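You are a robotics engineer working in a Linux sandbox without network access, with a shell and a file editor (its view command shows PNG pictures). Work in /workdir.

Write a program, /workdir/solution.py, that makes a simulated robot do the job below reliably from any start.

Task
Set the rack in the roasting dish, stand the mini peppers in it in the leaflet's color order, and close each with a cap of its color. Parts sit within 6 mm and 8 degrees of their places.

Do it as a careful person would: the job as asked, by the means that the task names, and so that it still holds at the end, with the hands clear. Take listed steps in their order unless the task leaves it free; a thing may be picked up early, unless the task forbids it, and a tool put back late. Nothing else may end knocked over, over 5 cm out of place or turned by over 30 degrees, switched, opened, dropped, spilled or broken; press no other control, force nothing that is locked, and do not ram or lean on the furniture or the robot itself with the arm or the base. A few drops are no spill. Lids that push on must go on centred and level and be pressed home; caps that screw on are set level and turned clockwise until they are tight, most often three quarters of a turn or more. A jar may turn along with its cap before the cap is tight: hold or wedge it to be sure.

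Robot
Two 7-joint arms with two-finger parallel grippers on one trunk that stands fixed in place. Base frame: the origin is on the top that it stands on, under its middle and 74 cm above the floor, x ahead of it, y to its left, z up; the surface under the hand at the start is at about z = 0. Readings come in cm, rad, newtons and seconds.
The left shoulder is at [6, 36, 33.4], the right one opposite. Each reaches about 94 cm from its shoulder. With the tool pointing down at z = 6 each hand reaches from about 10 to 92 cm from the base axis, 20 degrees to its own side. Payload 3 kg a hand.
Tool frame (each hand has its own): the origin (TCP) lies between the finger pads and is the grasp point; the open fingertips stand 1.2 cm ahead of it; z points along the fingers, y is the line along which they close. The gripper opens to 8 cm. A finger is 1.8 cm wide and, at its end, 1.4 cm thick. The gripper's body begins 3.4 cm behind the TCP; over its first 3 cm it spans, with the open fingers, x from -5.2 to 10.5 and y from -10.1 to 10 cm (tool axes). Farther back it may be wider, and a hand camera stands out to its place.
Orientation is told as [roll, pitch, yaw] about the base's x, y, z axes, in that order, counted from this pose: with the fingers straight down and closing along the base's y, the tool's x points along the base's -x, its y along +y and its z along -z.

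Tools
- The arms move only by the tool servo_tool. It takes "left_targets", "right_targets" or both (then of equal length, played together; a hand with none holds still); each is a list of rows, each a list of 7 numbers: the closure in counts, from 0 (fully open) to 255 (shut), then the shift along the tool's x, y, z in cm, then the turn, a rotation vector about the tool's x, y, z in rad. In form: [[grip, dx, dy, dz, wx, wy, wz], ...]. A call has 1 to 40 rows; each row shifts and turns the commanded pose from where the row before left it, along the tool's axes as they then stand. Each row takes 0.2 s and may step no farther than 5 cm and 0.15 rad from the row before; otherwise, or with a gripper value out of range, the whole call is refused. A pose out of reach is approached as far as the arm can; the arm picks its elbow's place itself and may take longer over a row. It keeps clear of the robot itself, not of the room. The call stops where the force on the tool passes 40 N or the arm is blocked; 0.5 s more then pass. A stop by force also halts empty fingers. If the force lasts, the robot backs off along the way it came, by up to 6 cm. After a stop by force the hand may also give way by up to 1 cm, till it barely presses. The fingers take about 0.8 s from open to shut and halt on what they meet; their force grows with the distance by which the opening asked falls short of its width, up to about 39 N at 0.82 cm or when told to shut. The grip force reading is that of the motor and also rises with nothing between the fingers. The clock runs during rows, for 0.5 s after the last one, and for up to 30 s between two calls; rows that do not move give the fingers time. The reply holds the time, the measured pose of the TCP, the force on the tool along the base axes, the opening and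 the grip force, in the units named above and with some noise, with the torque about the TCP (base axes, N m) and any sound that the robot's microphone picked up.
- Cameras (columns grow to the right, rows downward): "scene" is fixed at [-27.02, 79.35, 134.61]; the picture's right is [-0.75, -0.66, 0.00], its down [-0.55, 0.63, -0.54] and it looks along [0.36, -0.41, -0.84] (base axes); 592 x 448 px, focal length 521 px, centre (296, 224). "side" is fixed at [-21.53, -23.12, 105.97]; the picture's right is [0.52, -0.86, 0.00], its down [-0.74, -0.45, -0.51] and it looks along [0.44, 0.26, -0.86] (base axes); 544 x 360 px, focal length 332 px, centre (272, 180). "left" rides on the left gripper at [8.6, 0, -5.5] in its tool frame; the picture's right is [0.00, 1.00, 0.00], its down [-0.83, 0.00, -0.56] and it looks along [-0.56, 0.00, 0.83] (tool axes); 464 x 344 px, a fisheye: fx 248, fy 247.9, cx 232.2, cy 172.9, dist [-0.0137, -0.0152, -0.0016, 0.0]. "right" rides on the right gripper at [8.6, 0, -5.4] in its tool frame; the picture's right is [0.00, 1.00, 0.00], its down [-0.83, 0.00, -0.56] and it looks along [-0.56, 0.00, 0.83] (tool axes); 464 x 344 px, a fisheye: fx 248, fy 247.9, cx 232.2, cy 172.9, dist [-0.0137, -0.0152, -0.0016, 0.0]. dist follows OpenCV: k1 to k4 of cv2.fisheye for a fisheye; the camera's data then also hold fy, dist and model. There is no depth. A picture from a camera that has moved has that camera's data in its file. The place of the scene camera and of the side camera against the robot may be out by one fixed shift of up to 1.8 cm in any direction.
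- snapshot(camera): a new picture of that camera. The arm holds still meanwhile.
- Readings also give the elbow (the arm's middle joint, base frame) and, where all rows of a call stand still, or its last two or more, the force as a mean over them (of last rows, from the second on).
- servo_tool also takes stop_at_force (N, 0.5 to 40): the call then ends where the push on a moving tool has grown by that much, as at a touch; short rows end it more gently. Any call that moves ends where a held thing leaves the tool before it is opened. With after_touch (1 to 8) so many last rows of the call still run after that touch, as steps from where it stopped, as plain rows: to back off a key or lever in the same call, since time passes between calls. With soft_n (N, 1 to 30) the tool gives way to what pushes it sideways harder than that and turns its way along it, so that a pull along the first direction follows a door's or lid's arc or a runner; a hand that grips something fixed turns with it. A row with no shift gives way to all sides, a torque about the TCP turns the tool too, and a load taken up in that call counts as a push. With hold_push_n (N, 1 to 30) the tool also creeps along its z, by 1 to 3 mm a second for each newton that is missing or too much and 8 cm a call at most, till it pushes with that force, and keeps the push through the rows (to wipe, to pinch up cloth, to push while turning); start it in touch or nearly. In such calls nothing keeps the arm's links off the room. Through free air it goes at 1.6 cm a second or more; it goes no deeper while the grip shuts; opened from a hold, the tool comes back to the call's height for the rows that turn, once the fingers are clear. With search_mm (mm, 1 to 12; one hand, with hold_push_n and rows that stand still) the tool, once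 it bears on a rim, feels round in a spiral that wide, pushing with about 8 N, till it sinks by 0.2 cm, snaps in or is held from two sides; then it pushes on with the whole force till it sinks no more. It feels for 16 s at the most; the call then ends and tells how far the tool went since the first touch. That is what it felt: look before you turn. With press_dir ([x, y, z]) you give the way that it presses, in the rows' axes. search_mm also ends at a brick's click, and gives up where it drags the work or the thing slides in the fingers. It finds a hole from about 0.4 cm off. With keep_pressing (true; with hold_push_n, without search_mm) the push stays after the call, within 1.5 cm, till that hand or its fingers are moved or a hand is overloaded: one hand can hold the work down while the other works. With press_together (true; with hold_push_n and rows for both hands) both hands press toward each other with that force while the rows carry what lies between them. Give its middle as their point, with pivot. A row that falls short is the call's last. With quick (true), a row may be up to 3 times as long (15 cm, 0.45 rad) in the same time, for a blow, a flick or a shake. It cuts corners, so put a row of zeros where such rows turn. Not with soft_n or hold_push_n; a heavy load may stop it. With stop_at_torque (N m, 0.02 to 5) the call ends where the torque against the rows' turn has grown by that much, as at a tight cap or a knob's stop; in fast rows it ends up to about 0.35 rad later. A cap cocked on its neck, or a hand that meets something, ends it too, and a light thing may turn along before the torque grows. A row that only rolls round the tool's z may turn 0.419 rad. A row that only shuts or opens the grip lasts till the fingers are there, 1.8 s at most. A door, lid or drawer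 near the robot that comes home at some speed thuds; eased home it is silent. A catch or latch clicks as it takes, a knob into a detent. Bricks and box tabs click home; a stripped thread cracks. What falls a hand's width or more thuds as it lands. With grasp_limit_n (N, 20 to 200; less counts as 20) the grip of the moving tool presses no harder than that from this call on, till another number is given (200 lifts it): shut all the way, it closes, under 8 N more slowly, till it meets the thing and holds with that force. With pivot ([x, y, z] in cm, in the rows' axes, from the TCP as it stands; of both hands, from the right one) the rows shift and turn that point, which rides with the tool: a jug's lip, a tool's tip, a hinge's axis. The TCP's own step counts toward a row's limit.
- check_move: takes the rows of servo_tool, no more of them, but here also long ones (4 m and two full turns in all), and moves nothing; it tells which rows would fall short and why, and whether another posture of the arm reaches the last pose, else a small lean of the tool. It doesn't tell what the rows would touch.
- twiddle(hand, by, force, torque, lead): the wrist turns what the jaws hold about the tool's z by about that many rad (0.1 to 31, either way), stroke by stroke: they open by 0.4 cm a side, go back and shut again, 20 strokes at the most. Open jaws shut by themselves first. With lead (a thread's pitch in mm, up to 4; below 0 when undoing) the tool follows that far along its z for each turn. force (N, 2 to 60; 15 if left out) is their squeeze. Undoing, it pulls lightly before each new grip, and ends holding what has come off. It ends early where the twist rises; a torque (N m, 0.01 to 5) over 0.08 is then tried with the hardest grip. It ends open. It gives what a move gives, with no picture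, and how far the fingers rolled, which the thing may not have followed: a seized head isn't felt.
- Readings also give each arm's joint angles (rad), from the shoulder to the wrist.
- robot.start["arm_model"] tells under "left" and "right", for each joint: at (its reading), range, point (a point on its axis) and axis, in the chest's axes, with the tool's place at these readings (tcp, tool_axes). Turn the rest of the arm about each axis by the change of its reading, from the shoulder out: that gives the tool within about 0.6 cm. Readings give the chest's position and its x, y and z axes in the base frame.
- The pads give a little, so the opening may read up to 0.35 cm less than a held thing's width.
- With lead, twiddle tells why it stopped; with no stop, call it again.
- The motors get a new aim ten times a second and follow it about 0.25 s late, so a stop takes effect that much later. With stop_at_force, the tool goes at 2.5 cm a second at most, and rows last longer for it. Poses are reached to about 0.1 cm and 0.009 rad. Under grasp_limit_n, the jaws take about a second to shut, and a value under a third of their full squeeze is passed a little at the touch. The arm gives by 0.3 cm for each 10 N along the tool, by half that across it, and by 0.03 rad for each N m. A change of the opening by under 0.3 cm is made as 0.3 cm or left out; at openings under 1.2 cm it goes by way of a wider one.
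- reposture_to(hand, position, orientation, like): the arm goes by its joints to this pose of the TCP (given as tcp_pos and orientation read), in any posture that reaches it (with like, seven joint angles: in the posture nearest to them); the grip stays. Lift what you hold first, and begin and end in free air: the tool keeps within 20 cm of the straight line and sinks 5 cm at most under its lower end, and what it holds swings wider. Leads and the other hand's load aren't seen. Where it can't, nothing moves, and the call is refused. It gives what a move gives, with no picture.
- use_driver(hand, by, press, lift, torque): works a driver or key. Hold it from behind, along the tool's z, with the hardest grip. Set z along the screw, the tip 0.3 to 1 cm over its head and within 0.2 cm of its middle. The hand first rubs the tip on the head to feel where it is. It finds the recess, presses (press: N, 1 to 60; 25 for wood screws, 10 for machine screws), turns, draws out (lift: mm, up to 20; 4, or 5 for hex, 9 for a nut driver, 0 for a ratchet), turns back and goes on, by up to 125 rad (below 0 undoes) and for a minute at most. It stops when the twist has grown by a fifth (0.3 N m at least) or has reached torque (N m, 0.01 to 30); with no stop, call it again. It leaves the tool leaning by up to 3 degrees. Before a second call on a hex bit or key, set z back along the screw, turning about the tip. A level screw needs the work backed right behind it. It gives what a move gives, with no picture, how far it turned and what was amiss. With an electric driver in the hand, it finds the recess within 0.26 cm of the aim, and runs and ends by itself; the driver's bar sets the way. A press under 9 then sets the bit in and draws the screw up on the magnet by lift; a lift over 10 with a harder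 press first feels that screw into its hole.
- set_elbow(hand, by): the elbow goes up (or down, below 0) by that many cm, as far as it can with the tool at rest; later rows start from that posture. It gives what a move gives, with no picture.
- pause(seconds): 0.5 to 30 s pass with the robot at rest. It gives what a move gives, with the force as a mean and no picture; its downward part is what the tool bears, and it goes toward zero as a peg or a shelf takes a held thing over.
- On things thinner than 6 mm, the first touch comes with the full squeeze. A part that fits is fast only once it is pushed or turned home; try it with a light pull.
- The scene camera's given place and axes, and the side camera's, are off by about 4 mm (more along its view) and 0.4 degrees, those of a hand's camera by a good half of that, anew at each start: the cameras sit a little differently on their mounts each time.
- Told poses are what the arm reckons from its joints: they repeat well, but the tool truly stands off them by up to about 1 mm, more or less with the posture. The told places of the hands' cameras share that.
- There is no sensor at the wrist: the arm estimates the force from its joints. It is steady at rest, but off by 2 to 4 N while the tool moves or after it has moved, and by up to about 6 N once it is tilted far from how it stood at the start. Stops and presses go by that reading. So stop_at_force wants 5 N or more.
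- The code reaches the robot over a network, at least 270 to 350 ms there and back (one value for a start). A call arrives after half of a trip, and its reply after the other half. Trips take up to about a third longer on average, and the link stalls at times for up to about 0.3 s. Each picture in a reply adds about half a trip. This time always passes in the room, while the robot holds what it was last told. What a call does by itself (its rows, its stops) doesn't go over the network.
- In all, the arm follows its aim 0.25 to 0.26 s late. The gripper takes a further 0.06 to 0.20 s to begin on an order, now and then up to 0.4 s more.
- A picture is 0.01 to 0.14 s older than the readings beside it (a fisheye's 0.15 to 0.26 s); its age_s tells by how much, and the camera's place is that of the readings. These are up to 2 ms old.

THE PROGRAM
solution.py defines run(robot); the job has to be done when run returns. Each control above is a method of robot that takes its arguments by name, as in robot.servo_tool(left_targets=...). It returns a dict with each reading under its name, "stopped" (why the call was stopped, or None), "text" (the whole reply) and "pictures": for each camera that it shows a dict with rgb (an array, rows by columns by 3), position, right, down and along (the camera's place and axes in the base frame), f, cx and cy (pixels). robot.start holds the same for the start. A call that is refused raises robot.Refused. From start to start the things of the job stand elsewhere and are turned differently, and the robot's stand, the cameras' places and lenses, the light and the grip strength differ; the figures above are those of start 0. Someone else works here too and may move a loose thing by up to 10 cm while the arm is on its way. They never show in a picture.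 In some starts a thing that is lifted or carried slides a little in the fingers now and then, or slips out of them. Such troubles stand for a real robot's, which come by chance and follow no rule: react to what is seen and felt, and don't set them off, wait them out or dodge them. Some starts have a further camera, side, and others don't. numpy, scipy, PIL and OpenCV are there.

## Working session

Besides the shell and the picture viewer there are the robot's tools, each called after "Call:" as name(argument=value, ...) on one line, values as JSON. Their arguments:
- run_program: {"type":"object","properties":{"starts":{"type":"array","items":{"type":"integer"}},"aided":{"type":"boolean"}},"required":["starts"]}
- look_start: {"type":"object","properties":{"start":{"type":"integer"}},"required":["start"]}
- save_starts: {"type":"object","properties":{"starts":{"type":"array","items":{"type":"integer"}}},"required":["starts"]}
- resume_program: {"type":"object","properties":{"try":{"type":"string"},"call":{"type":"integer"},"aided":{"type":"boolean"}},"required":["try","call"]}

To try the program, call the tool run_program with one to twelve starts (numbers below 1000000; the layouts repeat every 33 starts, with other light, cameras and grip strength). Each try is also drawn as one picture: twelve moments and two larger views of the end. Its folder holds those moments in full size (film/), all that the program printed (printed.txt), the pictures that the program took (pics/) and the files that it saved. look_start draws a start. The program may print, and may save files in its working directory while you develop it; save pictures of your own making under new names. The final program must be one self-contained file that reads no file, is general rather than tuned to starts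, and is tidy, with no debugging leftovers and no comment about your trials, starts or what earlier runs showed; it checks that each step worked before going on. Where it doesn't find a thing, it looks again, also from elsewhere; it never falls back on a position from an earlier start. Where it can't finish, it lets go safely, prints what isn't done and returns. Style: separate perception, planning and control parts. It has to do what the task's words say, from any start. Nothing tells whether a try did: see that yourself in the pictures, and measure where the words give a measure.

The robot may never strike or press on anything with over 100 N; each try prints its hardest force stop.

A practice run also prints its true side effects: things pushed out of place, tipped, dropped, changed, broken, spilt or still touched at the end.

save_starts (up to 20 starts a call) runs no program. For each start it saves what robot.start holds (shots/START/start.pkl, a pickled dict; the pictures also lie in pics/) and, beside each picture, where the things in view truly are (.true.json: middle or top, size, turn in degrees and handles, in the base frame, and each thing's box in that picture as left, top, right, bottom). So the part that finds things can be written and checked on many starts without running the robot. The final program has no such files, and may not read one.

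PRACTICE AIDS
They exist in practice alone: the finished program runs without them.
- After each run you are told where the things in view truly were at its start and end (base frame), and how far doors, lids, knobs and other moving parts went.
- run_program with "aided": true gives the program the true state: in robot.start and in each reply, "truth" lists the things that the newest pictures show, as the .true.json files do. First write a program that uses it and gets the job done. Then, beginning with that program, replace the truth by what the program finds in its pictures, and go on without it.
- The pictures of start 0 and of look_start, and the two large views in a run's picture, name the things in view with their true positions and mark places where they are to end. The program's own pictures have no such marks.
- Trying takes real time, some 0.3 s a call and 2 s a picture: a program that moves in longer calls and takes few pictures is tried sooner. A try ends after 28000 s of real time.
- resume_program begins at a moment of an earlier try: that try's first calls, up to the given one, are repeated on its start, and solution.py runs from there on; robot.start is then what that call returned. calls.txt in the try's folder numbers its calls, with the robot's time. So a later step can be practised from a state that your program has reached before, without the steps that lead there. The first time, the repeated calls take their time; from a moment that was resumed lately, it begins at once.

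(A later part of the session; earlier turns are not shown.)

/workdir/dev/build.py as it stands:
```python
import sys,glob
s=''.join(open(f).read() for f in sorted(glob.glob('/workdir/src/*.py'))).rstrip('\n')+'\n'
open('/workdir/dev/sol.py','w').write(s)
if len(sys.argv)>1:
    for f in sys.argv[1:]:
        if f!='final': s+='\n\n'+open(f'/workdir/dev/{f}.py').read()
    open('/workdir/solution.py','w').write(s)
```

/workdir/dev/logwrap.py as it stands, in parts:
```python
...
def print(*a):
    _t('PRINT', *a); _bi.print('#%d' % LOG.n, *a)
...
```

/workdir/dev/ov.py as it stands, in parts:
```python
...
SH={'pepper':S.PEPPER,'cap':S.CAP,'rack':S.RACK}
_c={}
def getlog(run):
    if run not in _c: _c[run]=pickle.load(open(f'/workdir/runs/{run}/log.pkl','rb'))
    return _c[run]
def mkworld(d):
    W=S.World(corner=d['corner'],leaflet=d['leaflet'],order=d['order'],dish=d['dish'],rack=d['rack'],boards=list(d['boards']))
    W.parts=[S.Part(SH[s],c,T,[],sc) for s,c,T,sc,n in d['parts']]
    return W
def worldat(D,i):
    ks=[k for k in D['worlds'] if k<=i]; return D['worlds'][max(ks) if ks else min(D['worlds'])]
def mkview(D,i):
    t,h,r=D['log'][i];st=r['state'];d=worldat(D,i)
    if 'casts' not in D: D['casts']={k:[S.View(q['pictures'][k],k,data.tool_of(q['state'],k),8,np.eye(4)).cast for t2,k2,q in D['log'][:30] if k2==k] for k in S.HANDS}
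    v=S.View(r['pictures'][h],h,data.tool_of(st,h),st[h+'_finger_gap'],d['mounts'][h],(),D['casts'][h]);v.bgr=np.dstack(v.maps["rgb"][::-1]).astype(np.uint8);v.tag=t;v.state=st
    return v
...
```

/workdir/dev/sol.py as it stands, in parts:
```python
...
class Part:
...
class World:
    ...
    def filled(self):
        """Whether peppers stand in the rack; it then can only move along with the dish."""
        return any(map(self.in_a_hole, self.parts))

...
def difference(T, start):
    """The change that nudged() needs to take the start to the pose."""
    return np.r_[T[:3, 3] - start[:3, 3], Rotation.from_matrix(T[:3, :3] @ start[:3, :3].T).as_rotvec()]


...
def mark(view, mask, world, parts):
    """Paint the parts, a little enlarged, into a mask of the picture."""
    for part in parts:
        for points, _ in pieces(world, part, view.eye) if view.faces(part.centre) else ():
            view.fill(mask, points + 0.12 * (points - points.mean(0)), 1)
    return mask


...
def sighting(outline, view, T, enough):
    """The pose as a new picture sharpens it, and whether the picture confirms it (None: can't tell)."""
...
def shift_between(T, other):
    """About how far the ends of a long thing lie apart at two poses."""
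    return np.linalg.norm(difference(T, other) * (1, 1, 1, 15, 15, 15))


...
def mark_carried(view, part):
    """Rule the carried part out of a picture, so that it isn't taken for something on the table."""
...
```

```bash
cd /workdir; cat src/25_things*; cat dev/rp.py
```

```text
# ----------------------------------------------------------------------------------------------
# Perception: dish, rack, boards, leaflet and walls
# ----------------------------------------------------------------------------------------------

ON_TABLE = springs((30, 30, 1e-3), (1e-4, 1e-4, 1.0))
MOUNT_PLAY = springs((0.3, 0.3, 0.6), (1e-4, 1e-4, 0.005))     # how a camera's play shifts what it sees
HANDLE_SHIFT = 2.6


@dataclass(frozen=True, eq=False)
class Outline:
    """Edges of a rigid thing. Each row has a point, the way along the edge and the way out."""
    edges: np.ndarray
    signal: str             # the map that is higher inside the edges, if any
    walled: bool = False    # whether walls go down from the edges and blur those that face the camera

    def at(self, T):
        """The edges' points and the ways along and out of them, for any array of poses."""
        along, out = (self.edges[:, column] @ np.swapaxes(T[..., :3, :3], -1, -2) for column in (1, 2))
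        return apply(T, self.edges[:, 0]), along, out


def side(start, end, out, spacing=1.0):
    start, end = np.array(start, float), np.array(end, float)
    points = np.linspace(start, end, int(np.linalg.norm(end - start) / spacing) + 1)
    return np.stack(np.broadcast_arrays(points, unit(end - start), np.array(out, float)), 1)


def rectangle(half, z, corner=1.0):
    x, y = half
    return np.concatenate([edge for s in (1, -1) for edge in (
        side((corner - x, s * y, z), (x - corner, s * y, z), (0, s, 0)),
        side((s * x, corner - y, z), (s * x, y - corner, z), (s, 0, 0)))])


def hole_edges():
    ring = circle(16)
    return np.concatenate([np.stack([(x, y, RACK_TOP) + HOLE_RADIUS * ring, np.cross(UP, ring), -ring], 1)
                           for x, y in HOLES])


def on_sheet(across, up):
    """Leaflet-frame points of the sheet, so far to the left of its middle and up from its foot."""
    return np.stack(np.broadcast_arrays(up * np.sin(SHEET_LEAN), across, up * np.cos(SHEET_LEAN)), -1)


def sheet_edges():
    half = SHEET_WIDTH / 2
    return np.concatenate([side(on_sheet(1 - half, 0), on_sheet(half - 1, 0), -on_sheet(0, 1))]
                          + [side(on_sheet(s * half, 1), on_sheet(s * half, 16), (0, s, 0)) for s in (1, -1)])


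DISH_EDGES = Outline(rectangle(DISH_HALF, DISH_RIM, 1.5), "pale", walled=True)
DISH_ENDS = Outline(np.concatenate([side((x, 0.6 * y, DISH_RIM), (x, y, DISH_RIM), (np.sign(x), 0, 0), spacing=0.25)
                                    for x, y in grid((-DISH_HALF[0], DISH_HALF[0]), (-8.0, 8.0))]), "pale")
RACK_EDGES = Outline(np.concatenate([rectangle(RACK_HALF, RACK_TOP), hole_edges()]), "pale")
RACK_EDGES_ANYWHERE, RACK_EDGES_IN_DISH = Outline(RACK_EDGES.edges, None), Outline(hole_edges(), None)
BOARD_EDGES = {half: Outline(rectangle(half, BOARD_TOP), "light", walled=True) for half in BOARD_HALVES}
SHEET_EDGES = Outline(sheet_edges(), "pale")
WALL_EDGES = Outline(np.concatenate([side((0, 2, 0), (0, 45, 0), (1, 0, 0)),
                                     side((-2, 0, 0), (-45, 0, 0), (0, -1, 0))]), "warm")


def outline_edges(outline, view, T, reach, covered):
    points, along, out = outline.at(T)
    sight = unit(points - view.eye)
    normals = unit(np.cross(along, sight))
    normals *= np.sign(dot(normals, out))[:, None]
    pixels = view.project(points[:, None] + normals[:, None] * np.array([-1, 0, 1])[:, None] * (reach + 0.2))
    free = ~lookup(covered, pixels, outside=1).any(-1) & (sight[:, 2] < -0.45) & ~view.screened(points)
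    if outline.walled:
        free &= dot(out, sight) * points[:, 2] > -0.15
    if free.sum() < 8:
        return None

    def contrast(spots):
        change = np.linalg.norm([falls(channel, spots) for channel in view.maps["rgb"]], axis=0)
        level = lookup(view.maps["rgb"][1], spots).mean(-1, keepdims=True) + 10
        if outline.signal is None:
            return change / level
        return change / level * ramp(gaussian_filter1d(falls(view.maps[outline.signal], spots), 3.0), -0.02, 0.06)

    return find_edges(view, points[free], normals[free], reach, contrast)


def cover(view):
    """Where the gripper or something colourful hides what lies behind."""
    return view.blind | view.carried | view.crowded | (view.maps["colours"][DULL] < 0.5)


def gather_outline(outline, views, T, reach):
    found = [outline_edges(outline, view, T, reach, cover(view)) for view in views]
    return [edges for edges in found if edges is not None]


def refine_outline(outline, views, T, stiffness=ON_TABLE, reaches=(1.5, 1.0, 0.6, 0.4, 0.3)):
    return fit_pose(T, partial(gather_outline, outline, views), lambda _: T, stiffness, reaches)


def tally(outline, views, T, clarity=0.0):
    """At how many of the outline's points the pictures have an edge, and how many are in sight."""
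    found = gather_outline(outline, views, T, 0.6)
    return (sum(np.sum((np.abs(edges.offsets) < 0.3) & (edges.clarity > clarity)) for edges in found),
            sum(len(edges.points) for edges in found))


def support(outline, views, T):
    hits, in_sight = tally(outline, views, T)
    return hits / (in_sight + 15)


def likeness(outline, views, T):
    """The support, allowing each picture's camera to sit a little off on its mount."""
    hits, in_sight = np.sum([tally(outline, [view], refine_outline(outline, [view], T, MOUNT_PLAY, (1.0, 0.6, 0.4)))
                             for view in views], 0)
    return hits / (in_sight + 15)


def contrasts(outline, view, spots, margin):
    """For each spot (x, y, yaw): the mean contrast across the outline's edges, at most 1."""
    coarse = replace(outline, edges=outline.edges[::3])
    signal = np.where(cover(view), np.nan, cv2.GaussianBlur(view.maps[outline.signal], (0, 0), 1.5))
    scores = []
    for chunk in np.array_split(spots, len(spots) // 2000 + 1):
        points, _, out = coarse.at(flat_pose(*chunk.T))
        inside, outside = (lookup(signal, view.project(points + way * margin * out), np.nan) for way in (-1, 1))
        scores.append(np.mean(np.nan_to_num(np.clip((inside - outside) / 0.4, -1, 1)), -1))
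    return np.concatenate(scores)


def clear_of(taken, spots):
    """The spots at which a board, the dish or the rack would not overlap others at the poses taken."""
    inner = apply(flat_pose(*spots.T), grid((-12, 0, 12), (-5, 0, 5), [0]))
    overlaps = [within(T, BOARD_HALVES[1], inner).any(-1) for T in taken if T is not None]
    return spots[~np.any(overlaps, 0)] if overlaps else spots


def locate(outline, views, spots):
    """The best pose on the table among and between the spots; None if no picture shows them."""
    between = grid(np.arange(-1.5, 1.6, 0.75), np.arange(-1.5, 1.6, 0.75), np.radians(np.arange(-5, 5.1, 2.5)))
    found = []
    for view in views:
        middles = apply(flat_pose(*spots.T), [outline.edges[:, 0].mean(0)])[:, 0]
        near = spots[np.linalg.norm(view.project(middles) - view.centre, axis=1) < 0.7 * view.focal[0]]
        for spot in near[np.argsort(-contrasts(outline, view, near, 1.6))[:6]] if len(near) else ():
            spot = spot + between[np.argmax(contrasts(outline, view, spot + between, 0.7))]
            found.append(refine_outline(outline, views, flat_pose(*spot)))
    if not found:
        return None
    spots = np.array([(*T[:2, 3], yaw_of(T)) for T in found])
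    shares = [likeness(outline, views, T) for T in found]
    return found[np.argmax(shares + np.mean([contrasts(outline, view, spots, 0.7) for view in views], 0))]


def find_corner(views):
    """Where the table's wood ends at the walls ahead and to the right."""
    def best(spots, margins):
        return spots[np.argmax(sum(contrasts(WALL_EDGES, view, spots, margin) for view in views for margin in margins))]

    rough = best(grid(np.arange(56, 100, 2), np.arange(-90, -40, 2), [0]), (1.6, 4.0))
    between = np.arange(-3, 3.1, 0.25)
    return best(rough + grid(between, between, [0]), (0.4, 0.8, 1.6))[:2]


def dish_merit(views, dish):
    """The support of a pose of the dish, plus the contrast at its ends beside the handles."""
    spot = np.array([(*dish[:2, 3], yaw_of(dish))])
    return support(DISH_EDGES, views, dish) + np.mean([contrasts(DISH_ENDS, view, spot, 0.7) for view in views])


def best_lengthwise(views, dish):
    """The dish here or a handle's length along, as a handle and the floor's edge look much like its ends."""
    shifted = [refine_outline(DISH_EDGES, views, dish @ pose((shift, 0, 0)), reaches=(1.0, 0.6, 0.4, 0.3))
               for shift in (-HANDLE_SHIFT, HANDLE_SHIFT)]
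    return max([dish, *shifted], key=partial(dish_merit, views))


def read_order(view, leaflet):
    """The colour of each hole in the leaflet's drawing from above, or None if it isn't clear."""
    middles = grid(np.arange(-17, 17, 0.2), np.arange(2, 22, 0.2))
    dots = HOLES * PLAN_SCALE * (-1, 1)
    gaps = np.vstack([dots + (1.2, 0), dots - (1.2, 0), dots * (1, 0)])
    ring = 0.4 * circle(8)[:, :2]

    def pixels(spots):
        return view.project(on_sheet(spots[..., 0], spots[..., 1]) @ leaflet[:3, :3].T + leaflet[:3, 3])

    vivid = (1 - view.maps["colours"][DULL]) * (1 - view.blind)
    in_dots = lookup(vivid, pixels(middles[:, None, None] + dots[:, None] + ring)).mean(-1)
    score = (in_dots.mean(1) + in_dots.min(1)) / 2 - lookup(vivid, pixels(middles[:, None] + gaps)).mean(1)
    if score.max() < 0.5:
        return None
    middle = middles[score > score.max() - 0.05].mean(0)
    u, v = (lookup(channel, pixels(middle + dots[:, None] + ring), order=1).mean(-1) for channel in view.maps["chroma"])
    by_hue = np.argsort(np.arctan2(v, u))
    if np.diff(np.arctan2(v, u)[by_hue])[1::2].min() < 0.1:
        return None
    return [COLOURS[rank // 2] for rank in np.argsort(by_hue)]


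def fit_mount(views, dish):
    """Fit a camera's place on its mount and the dish's pose to views of it: (merit, mount, dish)."""
    mount, stiffness = np.eye(4), block_diag(springs((0.3, 0.3, 0.45), (0.005, 0.005, 0.005)), ON_TABLE)
    remount(views, mount)
    for reach in (1.0, 0.7, 0.5, 0.4, 0.3, 0.3):
        found = gather_outline(DISH_EDGES, views, dish, reach)
        if not found:
            break
        rows = [np.c_[-e.levers(e.view.eye) @ np.kron(np.eye(2), e.view.told[:3, :3]), e.levers(dish[:3, 3])]
                for e in found]
        step = least_squares(np.vstack(rows), found, stiffness, np.r_[difference(np.eye(4), mount), np.zeros(6)], reach)
        mount, dish = nudged(mount, step[:6]), nudged(dish, step[6:])
        remount(views, mount)
    return dish_merit(views, dish), mount, dish


def calibrate(views, dish):
    """The camera's mount and the dish's pose that suit the views best, the dish's ends being in doubt."""
    fits = [fit_mount(views, dish @ pose((shift, 0, 0))) for shift in (0, -HANDLE_SHIFT, HANDLE_SHIFT)]
    _, mount, dish = max(fits, key=lambda fit: fit[0])
    remount(views, mount)
    return mount, dish


def remount(views, mount):
    for view in views:
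        view.frame = view.told @ mount


"""helpers to replay planning on a logged world"""
import sys,time;sys.path.insert(0,'/workdir/dev')
from ov import *
np.set_printoptions(precision=2,suppress=True,linewidth=200)
def setup(run,i=None):
    D=getlog(run);i=len(D['log'])-1 if i is None else i
    W=mkworld(worldat(D,i));st=D['log'][i][2]['state']
    for p in W.parts: p.proven=p.score>0.8
    arms={h:S.Arm(D['start'],h) for h in S.HANDS};q={h:np.array(st[h+'_joint angles']) for h in S.HANDS}
    q0={h:np.array(D['start'][h+'_joint angles']) for h in S.HANDS}
    rests={h:S.Space(arms,h,q0,S.world_solids(W)).rest(W.corner) for h in S.HANDS}
    return W,S.Planner(arms,q,rests,{h:[] for h in S.HANDS})
def near(W,x,y): return min(W.parts,key=lambda p:np.linalg.norm(p.centre[:2]-(x,y)))
def picks(W,P,p):
    print(p,p.centre,p.pose[:3,2])
    for h in S.HANDS:
        for g in S.GRIPS[p.shape]:
            ps=[x for x in P.picks(W,h,p,g) if x];b=S.cheapest(ps)
            print('  ',h,g.width,len(ps),b and (round(b.cost,1),b.tool[:3,2],b.tool[:3,1],b.gap))
```

```bash
cd /workdir; cat dev/ov.py | head -70; ls runs/*/log.pkl | wc -l; ls runs/*/log.pkl | tail -50 | tr '\n' ' '; nproc; wc -l runs/054_start348/trace.txt; cat runs/054_start348/printed.txt | tail -30
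```

```text
"""ov.py RUN cols scale idx... : pictures with the believed world drawn in"""
import sys,pickle,numpy as np,cv2
sys.path.insert(0,'/workdir/dev')
import data; from data import S,dots,bright; from mont import mont
SH={'pepper':S.PEPPER,'cap':S.CAP,'rack':S.RACK}
_c={}
def getlog(run):
    if run not in _c: _c[run]=pickle.load(open(f'/workdir/runs/{run}/log.pkl','rb'))
    return _c[run]
def mkworld(d):
    W=S.World(corner=d['corner'],leaflet=d['leaflet'],order=d['order'],dish=d['dish'],rack=d['rack'],boards=list(d['boards']))
    W.parts=[S.Part(SH[s],c,T,[],sc) for s,c,T,sc,n in d['parts']]
    return W
def worldat(D,i):
    ks=[k for k in D['worlds'] if k<=i]; return D['worlds'][max(ks) if ks else min(D['worlds'])]
def mkview(D,i):
    t,h,r=D['log'][i];st=r['state'];d=worldat(D,i)
    if 'casts' not in D: D['casts']={k:[S.View(q['pictures'][k],k,data.tool_of(q['state'],k),8,np.eye(4)).cast for t2,k2,q in D['log'][:30] if k2==k] for k in S.HANDS}
    v=S.View(r['pictures'][h],h,data.tool_of(st,h),st[h+'_finger_gap'],d['mounts'][h],(),D['casts'][h]);v.bgr=np.dstack(v.maps["rgb"][::-1]).astype(np.uint8);v.tag=t;v.state=st
    return v
COL={'red':(255,0,255),'orange':(0,200,255),'yellow':(255,255,255),'green':(255,255,0)}
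def draw(W,v,load=None,sc=2):
    im=cv2.resize(bright(v.bgr),None,fx=sc,fy=sc,interpolation=cv2.INTER_CUBIC)
    if W.dish is not None: dots(im,v.project(S.DISH_EDGES.at(W.dish)[0]),(255,0,0),sc)
    if W.rack is not None: dots(im,v.project(S.RACK_EDGES.at(W.rack)[0]),(0,255,0),sc)
    for p in W.parts+([load] if load else []):
        if p.shape is S.RACK: dots(im,v.project(S.RACK_EDGES.at(p.pose)[0]),(0,255,0),sc);continue
        if S.dot(S.unit(p.centre-v.eye),v.frame[:3,2])<0.3: continue
        for pts,l in S.pieces(W,p,v.eye): dots(im,v.project(S.contour(v,pts,24)[0]),COL[p.colour],sc,0.8)
        u=v.project(p.centre)*sc;cv2.putText(im,'%s%.2f'%(p.shape.name[0],p.score),(int(u[0])-18,int(u[1])),0,0.42,(255,255,255),1,cv2.LINE_AA)
    return im
def show(run,idx,cols,scale,out='/workdir/view/a.png'):
    D=getlog(run);ims=[]
    for i in idx:
        d=worldat(D,i);W=mkworld(d);l=d['load']
        ims.append(draw(W,mkview(D,i),l and S.Part(SH[l[0]],l[1],l[2],[],l[3])))
    mont(ims,cols,out,scale/2,[f'{i} {D["log"][i][0]} {D["log"][i][1]}' for i in idx])
if __name__=='__main__': show(sys.argv[1],[int(a) for a in sys.argv[4:]],int(sys.argv[2]),float(sys.argv[3]))
211
runs/035_start278/log.pkl runs/035_start279/log.pkl runs/035_start280/log.pkl runs/036_start267/log.pkl runs/036_start277/log.pkl runs/036_start278/log.pkl runs/036_start280/log.pkl runs/036_start281/log.pkl runs/036_start282/log.pkl runs/036_start283/log.pkl runs/036_start284/log.pkl runs/037_start278/log.pkl runs/037_start280/log.pkl runs/037_start281/log.pkl runs/037_start283/log.pkl runs/037_start285/log.pkl runs/037_start287/log.pkl runs/037_start288/log.pkl runs/037_start289/log.pkl runs/038_start287/log.pkl runs/038_start288/log.pkl runs/038_start290/log.pkl runs/038_start291/log.pkl runs/038_start292/log.pkl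 runs/038_start293/log.pkl runs/038_start294/log.pkl runs/038_start295/log.pkl runs/038_start296/log.pkl runs/041_start301/log.pkl runs/041_start311/log.pkl runs/041_start320/log.pkl runs/042_start322/log.pkl runs/042_start323/log.pkl runs/042_start324/log.pkl runs/042_start325/log.pkl runs/042_start326/log.pkl runs/042_start327/log.pkl runs/042_start328/log.pkl runs/042_start329/log.pkl runs/042_start330/log.pkl runs/042_start331/log.pkl runs/042_start332/log.pkl runs/054_start344/log.pkl runs/054_start345/log.pkl runs/054_start346/log.pkl runs/054_start347/log.pkl runs/054_start348/log.pkl runs/054_start349/log.pkl runs/054_start350/log.pkl runs/054_start351/log.pkl 2
867 runs/054_start348/trace.txt
#101 Trying again: the right arm found no free way.
#170 DROP orange pepper [48.7 -2.5 13.6]
#173 Trying again: the orange pepper slipped out of the fingers.
#334 DROP red cap [49.4 -0.1 13.3]
#337 Trying again: the red cap slipped out of the fingers.
#438 DROP red cap [48.8 26.7 12.5]
#542 Trying again: the red cap need not go there after all.
#544 Trying again: the red cap can't be taken as it lies.
#561 Trying again: the yellow cap need not go there after all.
#578 Trying again: no cap can be brought to its place.
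#583 Trying again: the red cap can't be taken as it lies.
#619 Trying again: the orange cap slipped out of the fingers.
#647 Not in place: red cap 4, red cap 5.
cpu 159 pics 136 t 1413.1 MB 366
```

```bash
cd /workdir; cat dev/tr.sh; bash dev/tr.sh 054_start348 380 560 170 | head -150
```

```text
#!/bin/bash
# tr.sh RUN from to [width]
awk -F'[# ]' -v a=$2 -v b=$3 '/^#/{on=($2>=a && $2<=b)} on' /workdir/runs/$1/trace.txt | sed -E 's/ dish\[[^]]*\]//; s/ rack\[[^]]*\]//; s/ t[0-9]+ c[0-9]+ +/ /; s/, /,/g; s/take_in -> //' | cut -c1-${4:-190}
#380 repos right [37.9,-1.72,12.08] gap 7.66 F [-0.8,0.8,0.9]   
#381 servo right [37.91,-1.75,12.08] gap 6.67 F [-0.8,0.8,0.8]   
#382 pic76 9P 8C
#382 take red cap c[37.87,-1.75,2.35] tilt129 s0.98 v3 | right tcp[37.9,-1.8,3.1] z[-0.26,0.28,-0.92] cost14.4 | right tcp[34.0,-16.0,4.1] z[-0.17,0.0,-0.98] cost1.4
#383 servo right [37.86,-1.73,9.12] gap 6.67 F [-0.2,0.0,0.6]   
#384 servo right [37.83,-1.77,3.17] gap 6.67 F [-0.1,0.5,0.1] {'stop_at_force': 8.0}  
#385 servo right [37.83,-1.46,3.34] gap 4.67 F [-0.7,7.2,5.7] {'grasp_limit_n': 20}  
#386 servo right [37.82,-1.81,12.19] gap 1.28 F [-0.5,-0.3,-1.0]   
#387 servo right [37.81,-1.8,12.19] gap 8.0 F [-0.6,-0.1,-0.8]   
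#387 search 
#388 repos right [39.15,-1.25,25.82] gap 8.0 F [-0.6,-0.2,-0.9]   
#389 pic77 9P 8C
#390 repos right [42.12,-1.9,20.52] gap 8.0 F [-1.2,0.4,-0.2]   
#391 repos right [43.07,-1.13,16.72] gap 8.0 F [-0.8,-0.6,0.6]   
#392 pic78 9P 8C
#392 next_move -> orange cap hole 0 cost 3.3
#393 repos right [39.26,2.48,16.47] gap 8.0 F [-0.3,0.3,-0.5]   
#394 repos right [35.02,5.88,16.5] gap 8.0 F [-0.4,-0.6,-0.6]   
#395 servo right [35.04,5.88,16.51] gap 6.99 F [-0.5,-0.7,-0.6]   
#396 pic79 9P 8C
#396 take orange cap c[34.83,5.63,6.6] tilt14 s0.93 v3 | right tcp[34.9,5.8,7.5] z[-0.08,-0.23,-0.97] cost0.5 | right tcp[35.0,6.1,7.5] z[0.0,0.0,-1.0] cost0.4
#397 servo right [34.89,5.8,13.53] gap 6.99 F [-0.8,0.3,-0.4]   
#398 servo right [34.91,5.88,7.61] gap 6.99 F [-1.5,0.4,-0.7] {'stop_at_force': 8.0}  
#399 servo right [34.9,5.86,7.59] gap 4.49 F [-1.5,0.3,-0.6] {'grasp_limit_n': 20}  
#400 servo right [34.9,5.87,16.66] gap 4.49 F [-2.0,1.4,0.0]   
#400 plan_place -> right tcp[35.0,6.1,7.5] z[0.0,0.0,-1.0] cost0.4
#401 repos right [35.06,6.09,16.52] gap 4.49 F [-0.1,-0.8,-0.6]   
#402 pic80 9P 7C LOAD orange cap c[34.98,5.99,15.57] tilt8 s0.92 v1 intool[-0.04,0.01,2.14]
#402 plan_place -> right tcp[35.2,6.3,7.4] z[-0.08,-0.12,-0.99] cost0.5
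#403 servo right [35.16,6.2,14.7] gap 4.49 F [-0.6,0.4,0.4]   
#404 servo right [35.14,6.35,7.94] gap 4.49 F [0.0,-0.7,1.4] {'stop_at_force': 8.0}  
#404 release orange cap c[34.98,6.14,7.02] tilt0 s0.92 v1
#405 servo right [35.17,6.34,7.82] gap 5.71 F [-0.2,0.7,1.2]   
#406 servo right [35.11,6.4,16.78] gap 5.71 F [0.1,-0.4,-2.0]   
#407 pic81 9P 8C
#407 next_move -> orange cap hole 0 cost 0.9
#408 repos right [34.9,6.08,16.53] gap 5.71 F [-1.6,0.3,-1.0]   
#409 servo right [34.89,6.11,16.55] gap 6.99 F [-0.5,0.4,-0.6]   
#410 pic82 9P 8C
#411 repos right [42.11,-40.4,43.39] gap 6.99 F [-1.8,1.4,-1.6]   
#412 repos left [34.55,7.33,20.87] gap 5.68 F [1.5,-0.7,-0.6]   
#413 pic83 9P 8C
#414 repos left [41.85,61.12,43.44] gap 5.68 F [1.3,-2.1,-2.9]   
#415 repos right [34.84,5.76,16.56] gap 6.99 F [-0.7,0.7,-0.1]   
#416 pic84 9P 8C
#416 take orange cap c[34.93,6.38,6.6] tilt14 s0.97 v1 | right tcp[34.9,6.2,7.5] z[0.05,0.24,-0.97] cost0.5 | right tcp[35.0,6.1,7.5] z[0.0,0.0,-1.0] cost0.4
#417 servo right [34.87,6.12,13.48] gap 6.99 F [-0.3,0.5,-0.1]   
#418 servo right [34.92,6.22,7.52] gap 6.99 F [-0.5,1.1,0.0] {'stop_at_force': 8.0}  
#419 servo right [34.92,6.21,7.49] gap 4.44 F [-0.4,1.1,0.3] {'grasp_limit_n': 20}  
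#420 servo right [34.85,6.21,16.52] gap 4.44 F [-0.9,0.6,-0.4]   
#420 plan_place -> right tcp[35.0,6.1,7.4] z[-0.0,-0.0,-1.0] cost0.6
#421 repos right [35.07,6.04,16.42] gap 4.44 F [-1.4,0.0,-1.3]   
#422 pic85 9P 7C LOAD orange cap c[35.0,6.16,15.7] tilt4 s0.97 v1 intool[-0.05,0.03,1.92]
#422 plan_place -> right tcp[34.9,5.7,7.2] z[-0.04,0.06,-1.0] cost0.9
#423 servo right [34.82,5.74,14.47] gap 4.44 F [-0.3,0.1,0.9]   
#424 servo right [34.95,5.72,7.41] gap 4.44 F [-0.4,-0.1,-0.1] {'stop_at_force': 8.0}  
#424 release orange cap c[34.87,5.89,6.7] tilt0 s0.97 v1
#425 servo right [34.95,5.73,7.42] gap 5.63 F [-0.4,-0.2,0.2]   
#426 servo right [35.01,5.73,16.47] gap 5.63 F [-1.0,-0.9,-0.6]   
#427 pic86 9P 8C
#427 next_move -> red cap hole None cost 3.0
#428 repos right [39.28,2.44,13.95] gap 5.63 F [-0.4,0.9,-1.0]   
#429 repos right [42.36,-0.71,11.82] gap 5.63 F [-0.4,-0.4,0.1]   
#430 servo right [42.36,-0.74,11.8] gap 7.05 F [-0.6,0.2,0.1]   
#431 pic87 9P 8C
#431 take red cap c[42.39,-0.7,2.06] tilt133 s0.98 v3 | right tcp[42.3,-0.7,2.8] z[0.22,-0.05,-0.97] cost0.3 | right tcp[34.0,-16.0,4.1] z[-0.17,0.0,-0.98] cost1.7
#432 servo right [42.34,-0.71,8.87] gap 7.05 F [0.4,0.1,1.5]   
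#433 servo right [42.31,-0.67,2.82] gap 7.05 F [-0.6,-0.1,0.7] {'stop_at_force': 8.0}  
#434 servo right [42.31,-0.68,2.8] gap 4.44 F [-0.5,-0.1,0.4] {'grasp_limit_n': 20}  
#435 servo right [42.29,-0.68,11.83] gap 4.41 F [0.9,0.8,-1.2]   
#436 repos right [45.34,11.8,14.45] gap 4.41 F [-0.9,1.0,-0.7]   
#437 repos right [44.99,24.31,17.19] gap 4.41 F [0.5,-0.3,-0.7]   
#438 repos right [48.51,26.48,13.15] gap 4.41 F [-1.4,0.9,-0.4]   
#438 PRINT DROP red cap [48.8 26.7 12.5]
#439 servo right [48.55,26.53,13.19] gap 8.0 F [0.4,-0.2,-0.6]   
#440 servo right [48.56,26.51,13.17] gap 0.0 F [-0.4,0.2,-1.0] {'grasp_limit_n': 20}  
#441 servo right [48.56,26.5,13.16] gap 7.97 F [-0.4,0.2,-1.0]   
#441 search 
#442 repos right [50.69,6.65,35.08] gap 7.97 F [-0.7,1.2,-0.4]   
#443 repos right [42.01,-40.55,43.41] gap 7.97 F [-0.1,0.1,-0.6]   
#444 repos left [50.12,25.91,25.78] gap 5.68 F [1.9,0.5,-2.2]   
#445 pic88 9P 8C
#446 repos left [47.34,26.58,19.75] gap 5.68 F [2.8,-2.8,-2.3]   
#447 repos left [40.81,23.61,14.85] gap 5.68 F [1.5,-0.2,-2.3]   
#448 pic89 9P 8C
#448 next_move -> yellow cap hole 2 cost 3.6
#449 repos left [38.76,23.0,15.96] gap 5.68 F [2.4,-1.8,-1.9]   
#450 repos left [35.87,21.82,16.58] gap 5.68 F [2.1,-0.8,-2.4]   
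#451 servo left [35.87,21.84,16.57] gap 6.99 F [2.1,-0.8,-2.3]   
#452 pic90 9P 8C
#452 take yellow cap c[35.86,21.53,6.6] tilt14 s0.90 v3 | left tcp[35.9,21.8,7.6] z[0.0,0.1,-0.99] cost0.3 | left tcp[35.8,22.1,7.5] z[-0.01,0.34,-0.94] cost0.6
#453 servo left [35.9,21.83,13.58] gap 6.99 F [1.4,-1.7,-0.4]   
#454 servo left [35.92,21.81,7.64] gap 6.99 F [1.9,-1.4,-1.3] {'stop_at_force': 8.0}  
#455 servo left [35.93,21.78,7.65] gap 4.49 F [0.5,-0.7,-1.6] {'grasp_limit_n': 20}  
#456 servo left [35.95,21.89,16.68] gap 4.49 F [1.5,-0.1,-4.7]   
#456 plan_place -> left tcp[35.8,22.1,7.6] z[-0.01,0.35,-0.94] cost0.6
#457 repos left [35.74,22.09,16.55] gap 4.49 F [1.3,-1.7,-0.8]   
#458 pic91 9P 7C LOAD yellow cap c[35.68,22.06,15.32] tilt13 s0.96 v1 intool[-0.61,-0.0,2.33]
#458 plan_place -> left tcp[35.9,22.0,7.7] z[-0.05,0.13,-0.99] cost0.5
#459 servo left [35.9,21.92,15.05] gap 4.49 F [1.5,-1.0,-2.2]   
#460 servo left [35.91,21.93,7.92] gap 4.49 F [1.2,-1.0,-2.5] {'stop_at_force': 8.0}  
#460 release yellow cap c[35.8,21.62,6.74] tilt0 s0.96 v1
#461 servo left [35.91,21.93,7.93] gap 5.68 F [1.2,-1.0,-2.2]   
#462 servo left [35.91,22.0,16.93] gap 5.68 F [2.0,-1.9,-4.7]   
#463 pic92 9P 8C
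#463 next_move -> red cap hole 3 cost 3.2
#464 repos left [36.13,29.82,16.69] gap 5.68 F [1.8,-2.2,-1.9]   
#465 servo left [36.13,29.86,16.67] gap 6.99 F [1.9,-2.4,-2.1]   
#466 pic93 9P 8C
#466 take red cap c[36.2,29.53,6.6] tilt14 s0.90 v3 | left tcp[36.2,29.8,7.6] z[0.03,0.27,-0.96] cost0.5 | left tcp[36.1,30.0,7.6] z[-0.05,0.5,-0.87] cost0.8
#467 servo left [36.24,29.79,13.59] gap 6.99 F [1.7,-0.9,-0.7]   
#468 servo left [36.24,29.78,7.66] gap 6.99 F [1.9,-1.3,1.2] {'stop_at_force': 8.0}  
#469 servo left [36.21,29.78,7.64] gap 4.44 F [3.1,-1.5,-1.3] {'grasp_limit_n': 20}  
#470 servo left [36.28,29.88,16.69] gap 4.41 F [1.5,-1.0,-3.0]   
#470 plan_place -> left tcp[36.1,30.0,7.6] z[-0.39,0.32,-0.86] cost1.9
#471 repos left [36.07,29.99,16.55] gap 4.41 F [3.0,0.1,-3.2]   
#472 pic94 9P 7C LOAD red cap c[36.0,30.09,15.36] tilt7 s0.94 v1 intool[-0.96,0.0,2.2]
#472 plan_place -> left tcp[36.0,30.0,7.7] z[-0.29,0.26,-0.92] cost0.5
#473 servo left [36.04,29.94,15.02] gap 4.41 F [1.6,0.2,-2.0]   
#474 servo left [36.07,29.96,8.04] gap 4.41 F [2.6,-1.6,-0.7] {'stop_at_force': 8.0}  STOP stopped in row 20 (left hand): the force on the tool changed by as much as was 
#474 release red cap c[36.13,29.99,6.84] tilt0 s0.94 v1
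#475 servo left [36.08,29.95,8.04] gap 5.63 F [2.7,-1.4,-1.7]   
#476 servo left [35.96,30.02,17.02] gap 5.63 F [2.6,-2.2,-4.6]   
#477 pic95 9P 8C
#477 next_move -> yellow cap hole 5 cost 3.7
#478 repos left [26.59,14.14,16.7] gap 5.63 F [1.7,-0.4,-2.8]   
#479 servo left [26.62,14.17,16.76] gap 7.02 F [2.3,0.6,-2.8]   
#480 pic96 9P 8C
#480 take yellow cap c[26.71,13.92,6.6] tilt14 s0.90 v3 | left tcp[26.7,14.2,7.6] z[-0.05,0.27,-0.96] cost0.4 | left tcp[26.7,14.4,7.6] z[-0.13,0.48,-0.87] cost0.7
#481 servo left [26.66,14.18,13.6] gap 7.02 F [1.9,-1.6,-0.4]   
#482 servo left [26.68,14.22,7.64] gap 7.02 F [0.9,-1.7,-0.4] {'stop_at_force': 8.0}  
#483 servo left [26.67,14.22,7.63] gap 4.47 F [0.9,-1.8,-0.4] {'grasp_limit_n': 20}  
#484 servo left [26.64,14.19,16.67] gap 4.47 F [2.3,-1.7,-5.8]   
#484 plan_place -> left tcp[26.7,14.4,7.6] z[-0.13,0.49,-0.86] cost0.8
#485 repos left [26.73,14.39,16.56] gap 4.47 F [0.5,-2.5,-2.6]   
#486 pic97 9P 7C LOAD yellow cap c[26.73,14.41,15.36] tilt9 s0.94 v1 intool[-1.01,0.0,2.17]
#486 plan_place -> left tcp[26.7,14.6,7.7] z[-0.09,0.34,-0.93] cost0.4
#487 servo left [26.63,14.58,14.96] gap 4.47 F [2.0,-1.8,-1.8]   
#488 servo left [26.66,14.55,8.12] gap 4.47 F [1.5,-0.6,0.3] {'stop_at_force': 8.0}  
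#488 release yellow cap c[26.7,14.38,6.94] tilt0 s0.94 v1
#489 servo left [26.66,14.56,8.0] gap 5.68 F [1.2,-1.5,-0.2]   
#490 servo left [26.59,14.52,17.03] gap 5.68 F [1.0,-1.8,-3.4]   
#491 pic98 9P 7C
#491 search 
#492 repos left [28.14,14.84,25.79] gap 5.68 F [0.5,-0.7,-3.9]   
#493 pic99 9P 7C
#494 repos left [32.65,18.65,25.76] gap 5.68 F [-0.2,-0.6,-1.9]   
#495 pic100 9P 7C
#496 repos left [27.42,22.41,24.58] gap 5.68 F [2.8,-0.4,-4.8]   
#497 pic101 9P 7C
```

```bash
cd /workdir; export OMP_NUM_THREADS=1; python3 dev/build.py >/dev/null; cd dev; cat > q.py <<'E'
from rp import *
import ov
for run in sys.argv[1:]:
    D=getlog(run);out=[]
    for i,(t,h,r) in enumerate(D['log']):
        if not (isinstance(r,dict) and r.get('pictures') and h in r['pictures']) or i<40: continue
        d=worldat(D,i-1);W=mkworld(d)
        if W.dish is None or W.rack is None or not W.filled(): continue
        v=mkview(D,i);l=d['load']
        if l: S.mark_carried(v,S.Part(SH[l[0]],l[1],l[2],[],l[3]))
        S.mark(v,v.crowded,W,W.parts)
        rk,vr=S.sighting(S.RACK_EDGES_IN_DISH,v,W.rack,0.8)
        ds,vd=S.sighting(S.DISH_EDGES,v,W.dish,0.55)
        if vr or not vd or ds is W.dish: continue
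        df=S.difference(W.dish,ds);out.append((i,df[0],df[1],df[5]*15,S.shift_between(ds,W.dish),np.linalg.norm(W.dish[:3,3]-v.eye)))
    o=np.array(out)
    if len(o): print(run,len(o),'pct',np.percentile(o[:,4],[50,90,100]),[ (int(a[0]),round(a[4],2)) for a in o if a[4]>0.25][:14])
    ov._c.clear()
E
python3 q.py $(ls ../runs | grep -E '^054|^042')
```

```text
042_start322 16 pct [0.07 0.1  0.13] []
042_start323 20 pct [0.14 0.15 0.16] []
042_start324 14 pct [0.15 0.2  0.22] []
042_start325 11 pct [0.12 0.14 0.17] []
042_start326 17 pct [0.09 0.11 0.14] []
042_start327 16 pct [0.13 0.17 0.44] [(79, np.float64(0.44))]
042_start328 19 pct [0.14 0.17 0.18] []
042_start329 21 pct [0.06 0.09 0.13] []
042_start330 14 pct [0.11 0.13 0.13] []
042_start331 10 pct [0.12 0.17 0.54] [(71, np.float64(0.54))]
042_start332 16 pct [0.06 0.08 0.09] []
054_start344 21 pct [0.04 0.09 0.13] []
054_start345 36 pct [0.08 0.1  0.15] []
054_start346 37 pct [0.09 0.14 0.18] []
054_start347 23 pct [0.09 0.14 0.21] []
054_start348 61 pct [0.28 0.5  0.56] [(77, np.float64(0.28)), (79, np.float64(0.32)), (81, np.float64(0.25)), (82, np.float64(0.31)), (83, np.float64(0.56)), (84, np.float64(0.31)), (91, np.float64(0.55)), (94, np.float64(0.53)), (95, np.float64(0.53)), (96, np.float64(0.45)), (99, np.float64(0.33)), (100, np.float64(0.42)), (101, np.float64(0.39)), (102, np.float64(0.49))]
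054_start349 24 pct [0.09 0.14 0.43] [(99, np.float64(0.43))]
054_start350 27 pct [0.08 0.11 0.12] []
054_start351 25 pct [0.09 0.19 0.2 ] []
```

```bash
cd /workdir; cat runs/054_start345/printed.txt; grep -n -E "next_move|take |PRINT" runs/054_start345/trace.txt | tail -32 | cut -c1-210
```

```text
#49 Trying again: the fingers closed to 0.0 cm on the steel rack.
#172 DROP green pepper [49.9 14.1 13.5]
#175 Trying again: the green pepper slipped out of the fingers.
#321 DROP red cap [49.5 28.7 13.2]
#324 Trying again: the red cap slipped out of the fingers.
#376 DROP red cap [50.2  9.6 12.9]
#404 Trying again: the fingers closed to 2.6 cm on the red cap.
#407 Trying again: no cap can be brought to its place.
#492 Not in place: red cap 5.
cpu 212 pics 115 t 1139.9 MB 347
282:#212 t467 c67 next_move -> green pepper hole 1 cost 3.7
286:#215 t474 c69 take green pepper c[42.36, -14.69, 2.97] tilt2 s0.97 v2 | right tcp[42.4, -14.7, 4.4] z[-0.1, 0.1, -0.99] cost0.3 | right tcp[36.9, 15.2, 4.7] z[-0.13, 0.12, -0.98] cost2.0
301:#226 t499 c70 next_move -> orange cap hole 7 cost 6.1
308:#232 t510 c70 take orange cap c[54.52, 44.1, 2.11] tilt2 s0.99 v3 | left tcp[54.5, 44.1, 2.8] z[-0.1, -0.47, -0.88] cost1.4 | left tcp[27.3, 30.8, 7.2] z[-0.5, -0.0, -0.87] cost2.8
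327:#246 t539 c72 next_move -> green cap hole 6 cost 4.7
331:#249 t544 c73 take green cap c[46.06, 54.27, 2.08] tilt0 s0.99 v3 | left tcp[46.0, 54.2, 2.7] z[-0.15, -0.31, -0.94] cost0.9 | left tcp[27.7, 22.8, 7.1] z[-0.3, 0.17, -0.94] cost2.5
347:#261 t570 c75 next_move -> red cap hole 3 cost 4.7
352:#265 t577 c76 take red cap c[45.47, 63.66, 2.15] tilt3 s0.97 v3 | left tcp[45.5, 63.6, 2.8] z[0.2, -0.28, -0.94] cost1.3 | left tcp[35.8, 31.2, 7.1] z[-0.26, -0.23, -0.94] cost2.3
367:#276 t601 c77 next_move -> yellow cap hole 5 cost 4.5
372:#280 t607 c78 take yellow cap c[46.1, 46.62, 2.2] tilt3 s0.97 v3 | left tcp[46.1, 46.6, 2.8] z[-0.03, -0.23, -0.97] cost0.9 | left tcp[28.2, 14.7, 7.1] z[-0.17, -0.0, -0.98] cost2.4
388:#292 t633 c79 next_move -> yellow cap hole 2 cost 4.3
393:#296 t641 c81 take yellow cap c[57.18, 72.3, 2.13] tilt3 s0.96 v3 | left tcp[57.1, 72.3, 2.7] z[0.06, 0.02, -1.0] cost0.4 | left tcp[36.3, 23.2, 7.0] z[0.0, 0.0, -1.0] cost2.6
409:#308 t669 c83 next_move -> red cap hole 4 cost 5.1
415:#313 t678 c84 take red cap c[56.43, 50.85, 2.12] tilt2 s0.96 v3 | left tcp[56.4, 50.9, 2.7] z[0.02, -0.01, -1.0] cost0.5 | left tcp[28.5, 6.7, 7.0] z[0.0, 0.0, -1.0] cost2.7
424:#321 t698 c84 PRINT DROP red cap [49.5 28.7 13.2]
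428:#324 t706 c84 PRINT Trying again: the red cap slipped out of the fingers.
440:#334 t719 c87 next_move -> green cap hole 1 cost 3.5
444:#337 t724 c89 take green cap c[44.66, 73.79, 2.09] tilt1 s0.91 v3 | left tcp[44.7, 73.8, 2.6] z[-0.01, 0.01, -1.0] cost0.2 | left tcp[36.8, 15.3, 7.0] z[0.0, 0.0, -1.0] cost1.9
460:#349 t751 c90 next_move -> orange cap hole 0 cost 3.6
465:#353 t758 c91 take orange cap c[57.84, 61.43, 2.09] tilt2 s0.98 v3 | left tcp[57.9, 61.4, 2.7] z[0.16, -0.04, -0.99] cost0.7 | left tcp[37.2, 7.2, 7.1] z[-0.14, -0.11, -0.98] cost1.8
481:#365 t785 c95 next_move -> red cap hole None cost 3.9
487:#370 t797 c95 take red cap c[43.72, 28.58, 2.15] tilt124 s0.93 v3 | left tcp[43.9, 28.6, 2.9] z[-0.1, -0.01, -0.99] cost0.3 | left tcp[33.9, -14.0, 4.1] z[0.0, -0.0, -1.0] cost2.3
494:#376 t811 c95 PRINT DROP red cap [50.2  9.6 12.9]
515:#395 t847 c101 next_move -> red cap hole None cost 14.2
519:#398 t854 c101 take red cap c[45.87, 7.64, 1.95] tilt131 s0.98 v3 | left tcp[45.8, 7.6, 2.7] z[-0.02, 0.0, -1.0] cost11.4 | left tcp[33.9, -14.0, 4.1] z[0.0, 0.0, -1.0] cost1.8
526:#404 t869 c102 PRINT Trying again: the fingers closed to 2.6 cm on the red cap.
530:#407 t876 c103 PRINT Trying again: no cap can be brought to its place.
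537:#413 t901 c120 next_move -> orange cap hole None cost 3.0
541:#416 t907 c121 take orange cap c[37.08, 7.29, 6.5] tilt0 s0.98 v3 | left tcp[37.1, 7.3, 7.4] z[0.0, 0.0, -1.0] cost0.2 | left tcp[34.0, -14.0, 3.2] z[0.0, 0.0, -1.0] cost1.9
556:#427 t933 c128 next_move -> orange cap hole 0 cost 2.2
568:#438 t959 c130 take orange cap c[34.03, -13.96, 2.3] tilt1 s0.98 v3 | left tcp[34.0, -14.0, 2.8] z[0.02, 0.0, -1.0] cost0.6 | left tcp[37.2, 7.3, 7.0] z[0.0, 0.0, -1.0] cost1.6
645:#492 t1140 c212 PRINT Not in place: red cap 5.
```

```bash
cd /workdir; export OMP_NUM_THREADS=1; cd dev; cat > q.py <<'E'
from rp import *
D=getlog('054_start345')
print(len(D['log']))
idx=[i for i,(t,h,r) in enumerate(D['log'])]
print([(i,D['log'][i][0]) for i in idx[-30:]])
E
python3 q.py; sed -n 526,560p ../runs/054_start345/trace.txt | cut -c1-200
```

```text
115
[(85, '#386'), (86, '#390'), (87, '#393'), (88, '#395'), (89, '#398'), (90, '#404'), (91, '#407'), (92, '#410'), (93, '#413'), (94, '#416'), (95, '#422'), (96, '#427'), (97, '#430'), (98, '#434'), (99, '#438'), (100, '#444'), (101, '#449'), (102, '#453'), (103, '#456'), (104, '#459'), (105, '#462'), (106, '#465'), (107, '#468'), (108, '#471'), (109, '#474'), (110, '#477'), (111, '#480'), (112, '#483'), (113, '#486'), (114, '#489')]
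#404 t869 c102 PRINT Trying again: the fingers closed to 2.6 cm on the red cap.
#405 t873 c103    repos left [45.57, 6.1, 13.94] gap 6.5 F [0.3, -2.1, -0.7]   
#406 t876 c103    repos left [45.89, 5.12, 16.35] gap 6.5 F [-1.0, -0.6, -0.5]   
#407 t876 c103 take_in -> pic91 10P 8C dish[32.29, 19.03, -86.73] rack[32.21, 18.97, 0.4, -86.73]
#407 t876 c103 PRINT Trying again: no cap can be brought to its place.
#408 t886 c110    repos left [45.79, 5.91, 16.01] gap 6.5 F [-2.3, -1.6, 2.1]   
#409 t889 c110    repos left [46.39, 6.9, 16.21] gap 6.5 F [-1.3, -1.4, -2.2]   
#410 t889 c110 take_in -> pic92 10P 8C dish[32.29, 19.03, -86.73] rack[32.21, 18.97, 0.4, -86.73]
#411 t899 c117    repos left [46.38, 7.64, 16.12] gap 6.5 F [-0.8, -0.5, 0.6]   
#412 t901 c117    repos left [46.4, 8.3, 16.23] gap 6.5 F [-1.3, -1.4, 0.2]   
#413 t901 c117 take_in -> pic93 10P 8C dish[32.29, 19.03, -86.73] rack[32.21, 18.97, 0.4, -86.73]
#413 t901 c120 next_move -> orange cap hole None cost 3.0
#414 t906 c120    repos left [37.02, 7.27, 16.44] gap 6.5 F [-0.4, 0.8, -1.1]   
#415 t907 c120    servo left [37.06, 7.27, 16.43] gap 7.01 F [-0.4, 0.7, -1.1]   
#416 t907 c120 take_in -> pic94 10P 8C dish[32.29, 19.03, -86.73] rack[32.21, 18.97, 0.4, -86.73]
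#416 t907 c121 take orange cap c[37.08, 7.29, 6.5] tilt0 s0.98 v3 | left tcp[37.1, 7.3, 7.4] z[0.0, 0.0, -1.0] cost0.2 | left tcp[34.0, -14.0, 3.2] z[0.0, 0.0, -1.0] cost1.9
#417 t910 c121    servo left [37.11, 7.23, 13.46] gap 7.01 F [-1.2, -3.1, 0.6]   
#418 t915 c121    servo left [37.1, 7.25, 7.43] gap 7.01 F [-2.8, -0.8, 0.6] {'stop_at_force': 8.0}  
#419 t917 c121    servo left [37.11, 7.26, 7.42] gap 4.48 F [-0.8, 0.4, 1.3] {'grasp_limit_n': 20}  
#420 t919 c121    servo left [37.05, 7.15, 16.38] gap 4.48 F [-2.9, -0.8, -0.9]   
#420 t919 c121 plan_place -> left tcp[34.0, -14.0, 3.1] z[0.0, -0.0, -1.0] cost1.9
#421 t922 c121    repos left [34.05, -13.97, 12.08] gap 4.48 F [-2.9, 1.3, -0.1]   
#422 t922 c121 take_in -> pic95 10P 7C dish[32.29, 19.03, -86.73] rack[32.21, 18.97, 0.4, -86.73] LOAD orange cap c[34.02, -13.98, 11.18] tilt0 s0.98 v1 intool[0.01, -0.02, 2.1]
#422 t922 c121 plan_place -> left tcp[34.0, -14.0, 3.1] z[-0.01, -0.01, -1.0] cost0.6
#423 t924 c121    servo left [33.96, -13.99, 10.08] gap 4.48 F [-0.6, -0.2, -0.4]   
#424 t929 c121    servo left [34.1, -13.95, 3.03] gap 4.48 F [-1.5, 0.3, 0.6] {'stop_at_force': 8.0}  
#424 t929 c121 release orange cap c[34.07, -13.96, 2.13] tilt0 s0.98 v1
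#425 t930 c121    servo left [34.1, -13.95, 3.04] gap 5.68 F [-1.5, 0.3, 0.8]   
#426 t933 c121    servo left [34.05, -13.97, 12.08] gap 5.68 F [-0.2, 0.7, -1.8]   
#427 t933 c122 take_in -> pic96 10P 8C dish[32.29, 19.03, -86.73] rack[32.21, 18.97, 0.4, -86.73]
#427 t933 c128 next_move -> orange cap hole 0 cost 2.2
#428 t942 c128    repos left [33.94, -13.85, 11.89] gap 5.68 F [-1.8, -0.9, -1.2]   
#429 t943 c128    servo left [33.95, -13.86, 11.91] gap 6.98 F [-1.8, -0.8, -1.4]   
#430 t943 c128 take_in -> pic97 10P 8C dish[32.29, 19.03, -86.73] rack[32.21, 18.97, 0.4, -86.73]
#431 t946 c128    repos left [49.75, -6.26, 29.38] gap 6.98 F [0.3, 0.1, -1.7]   
```

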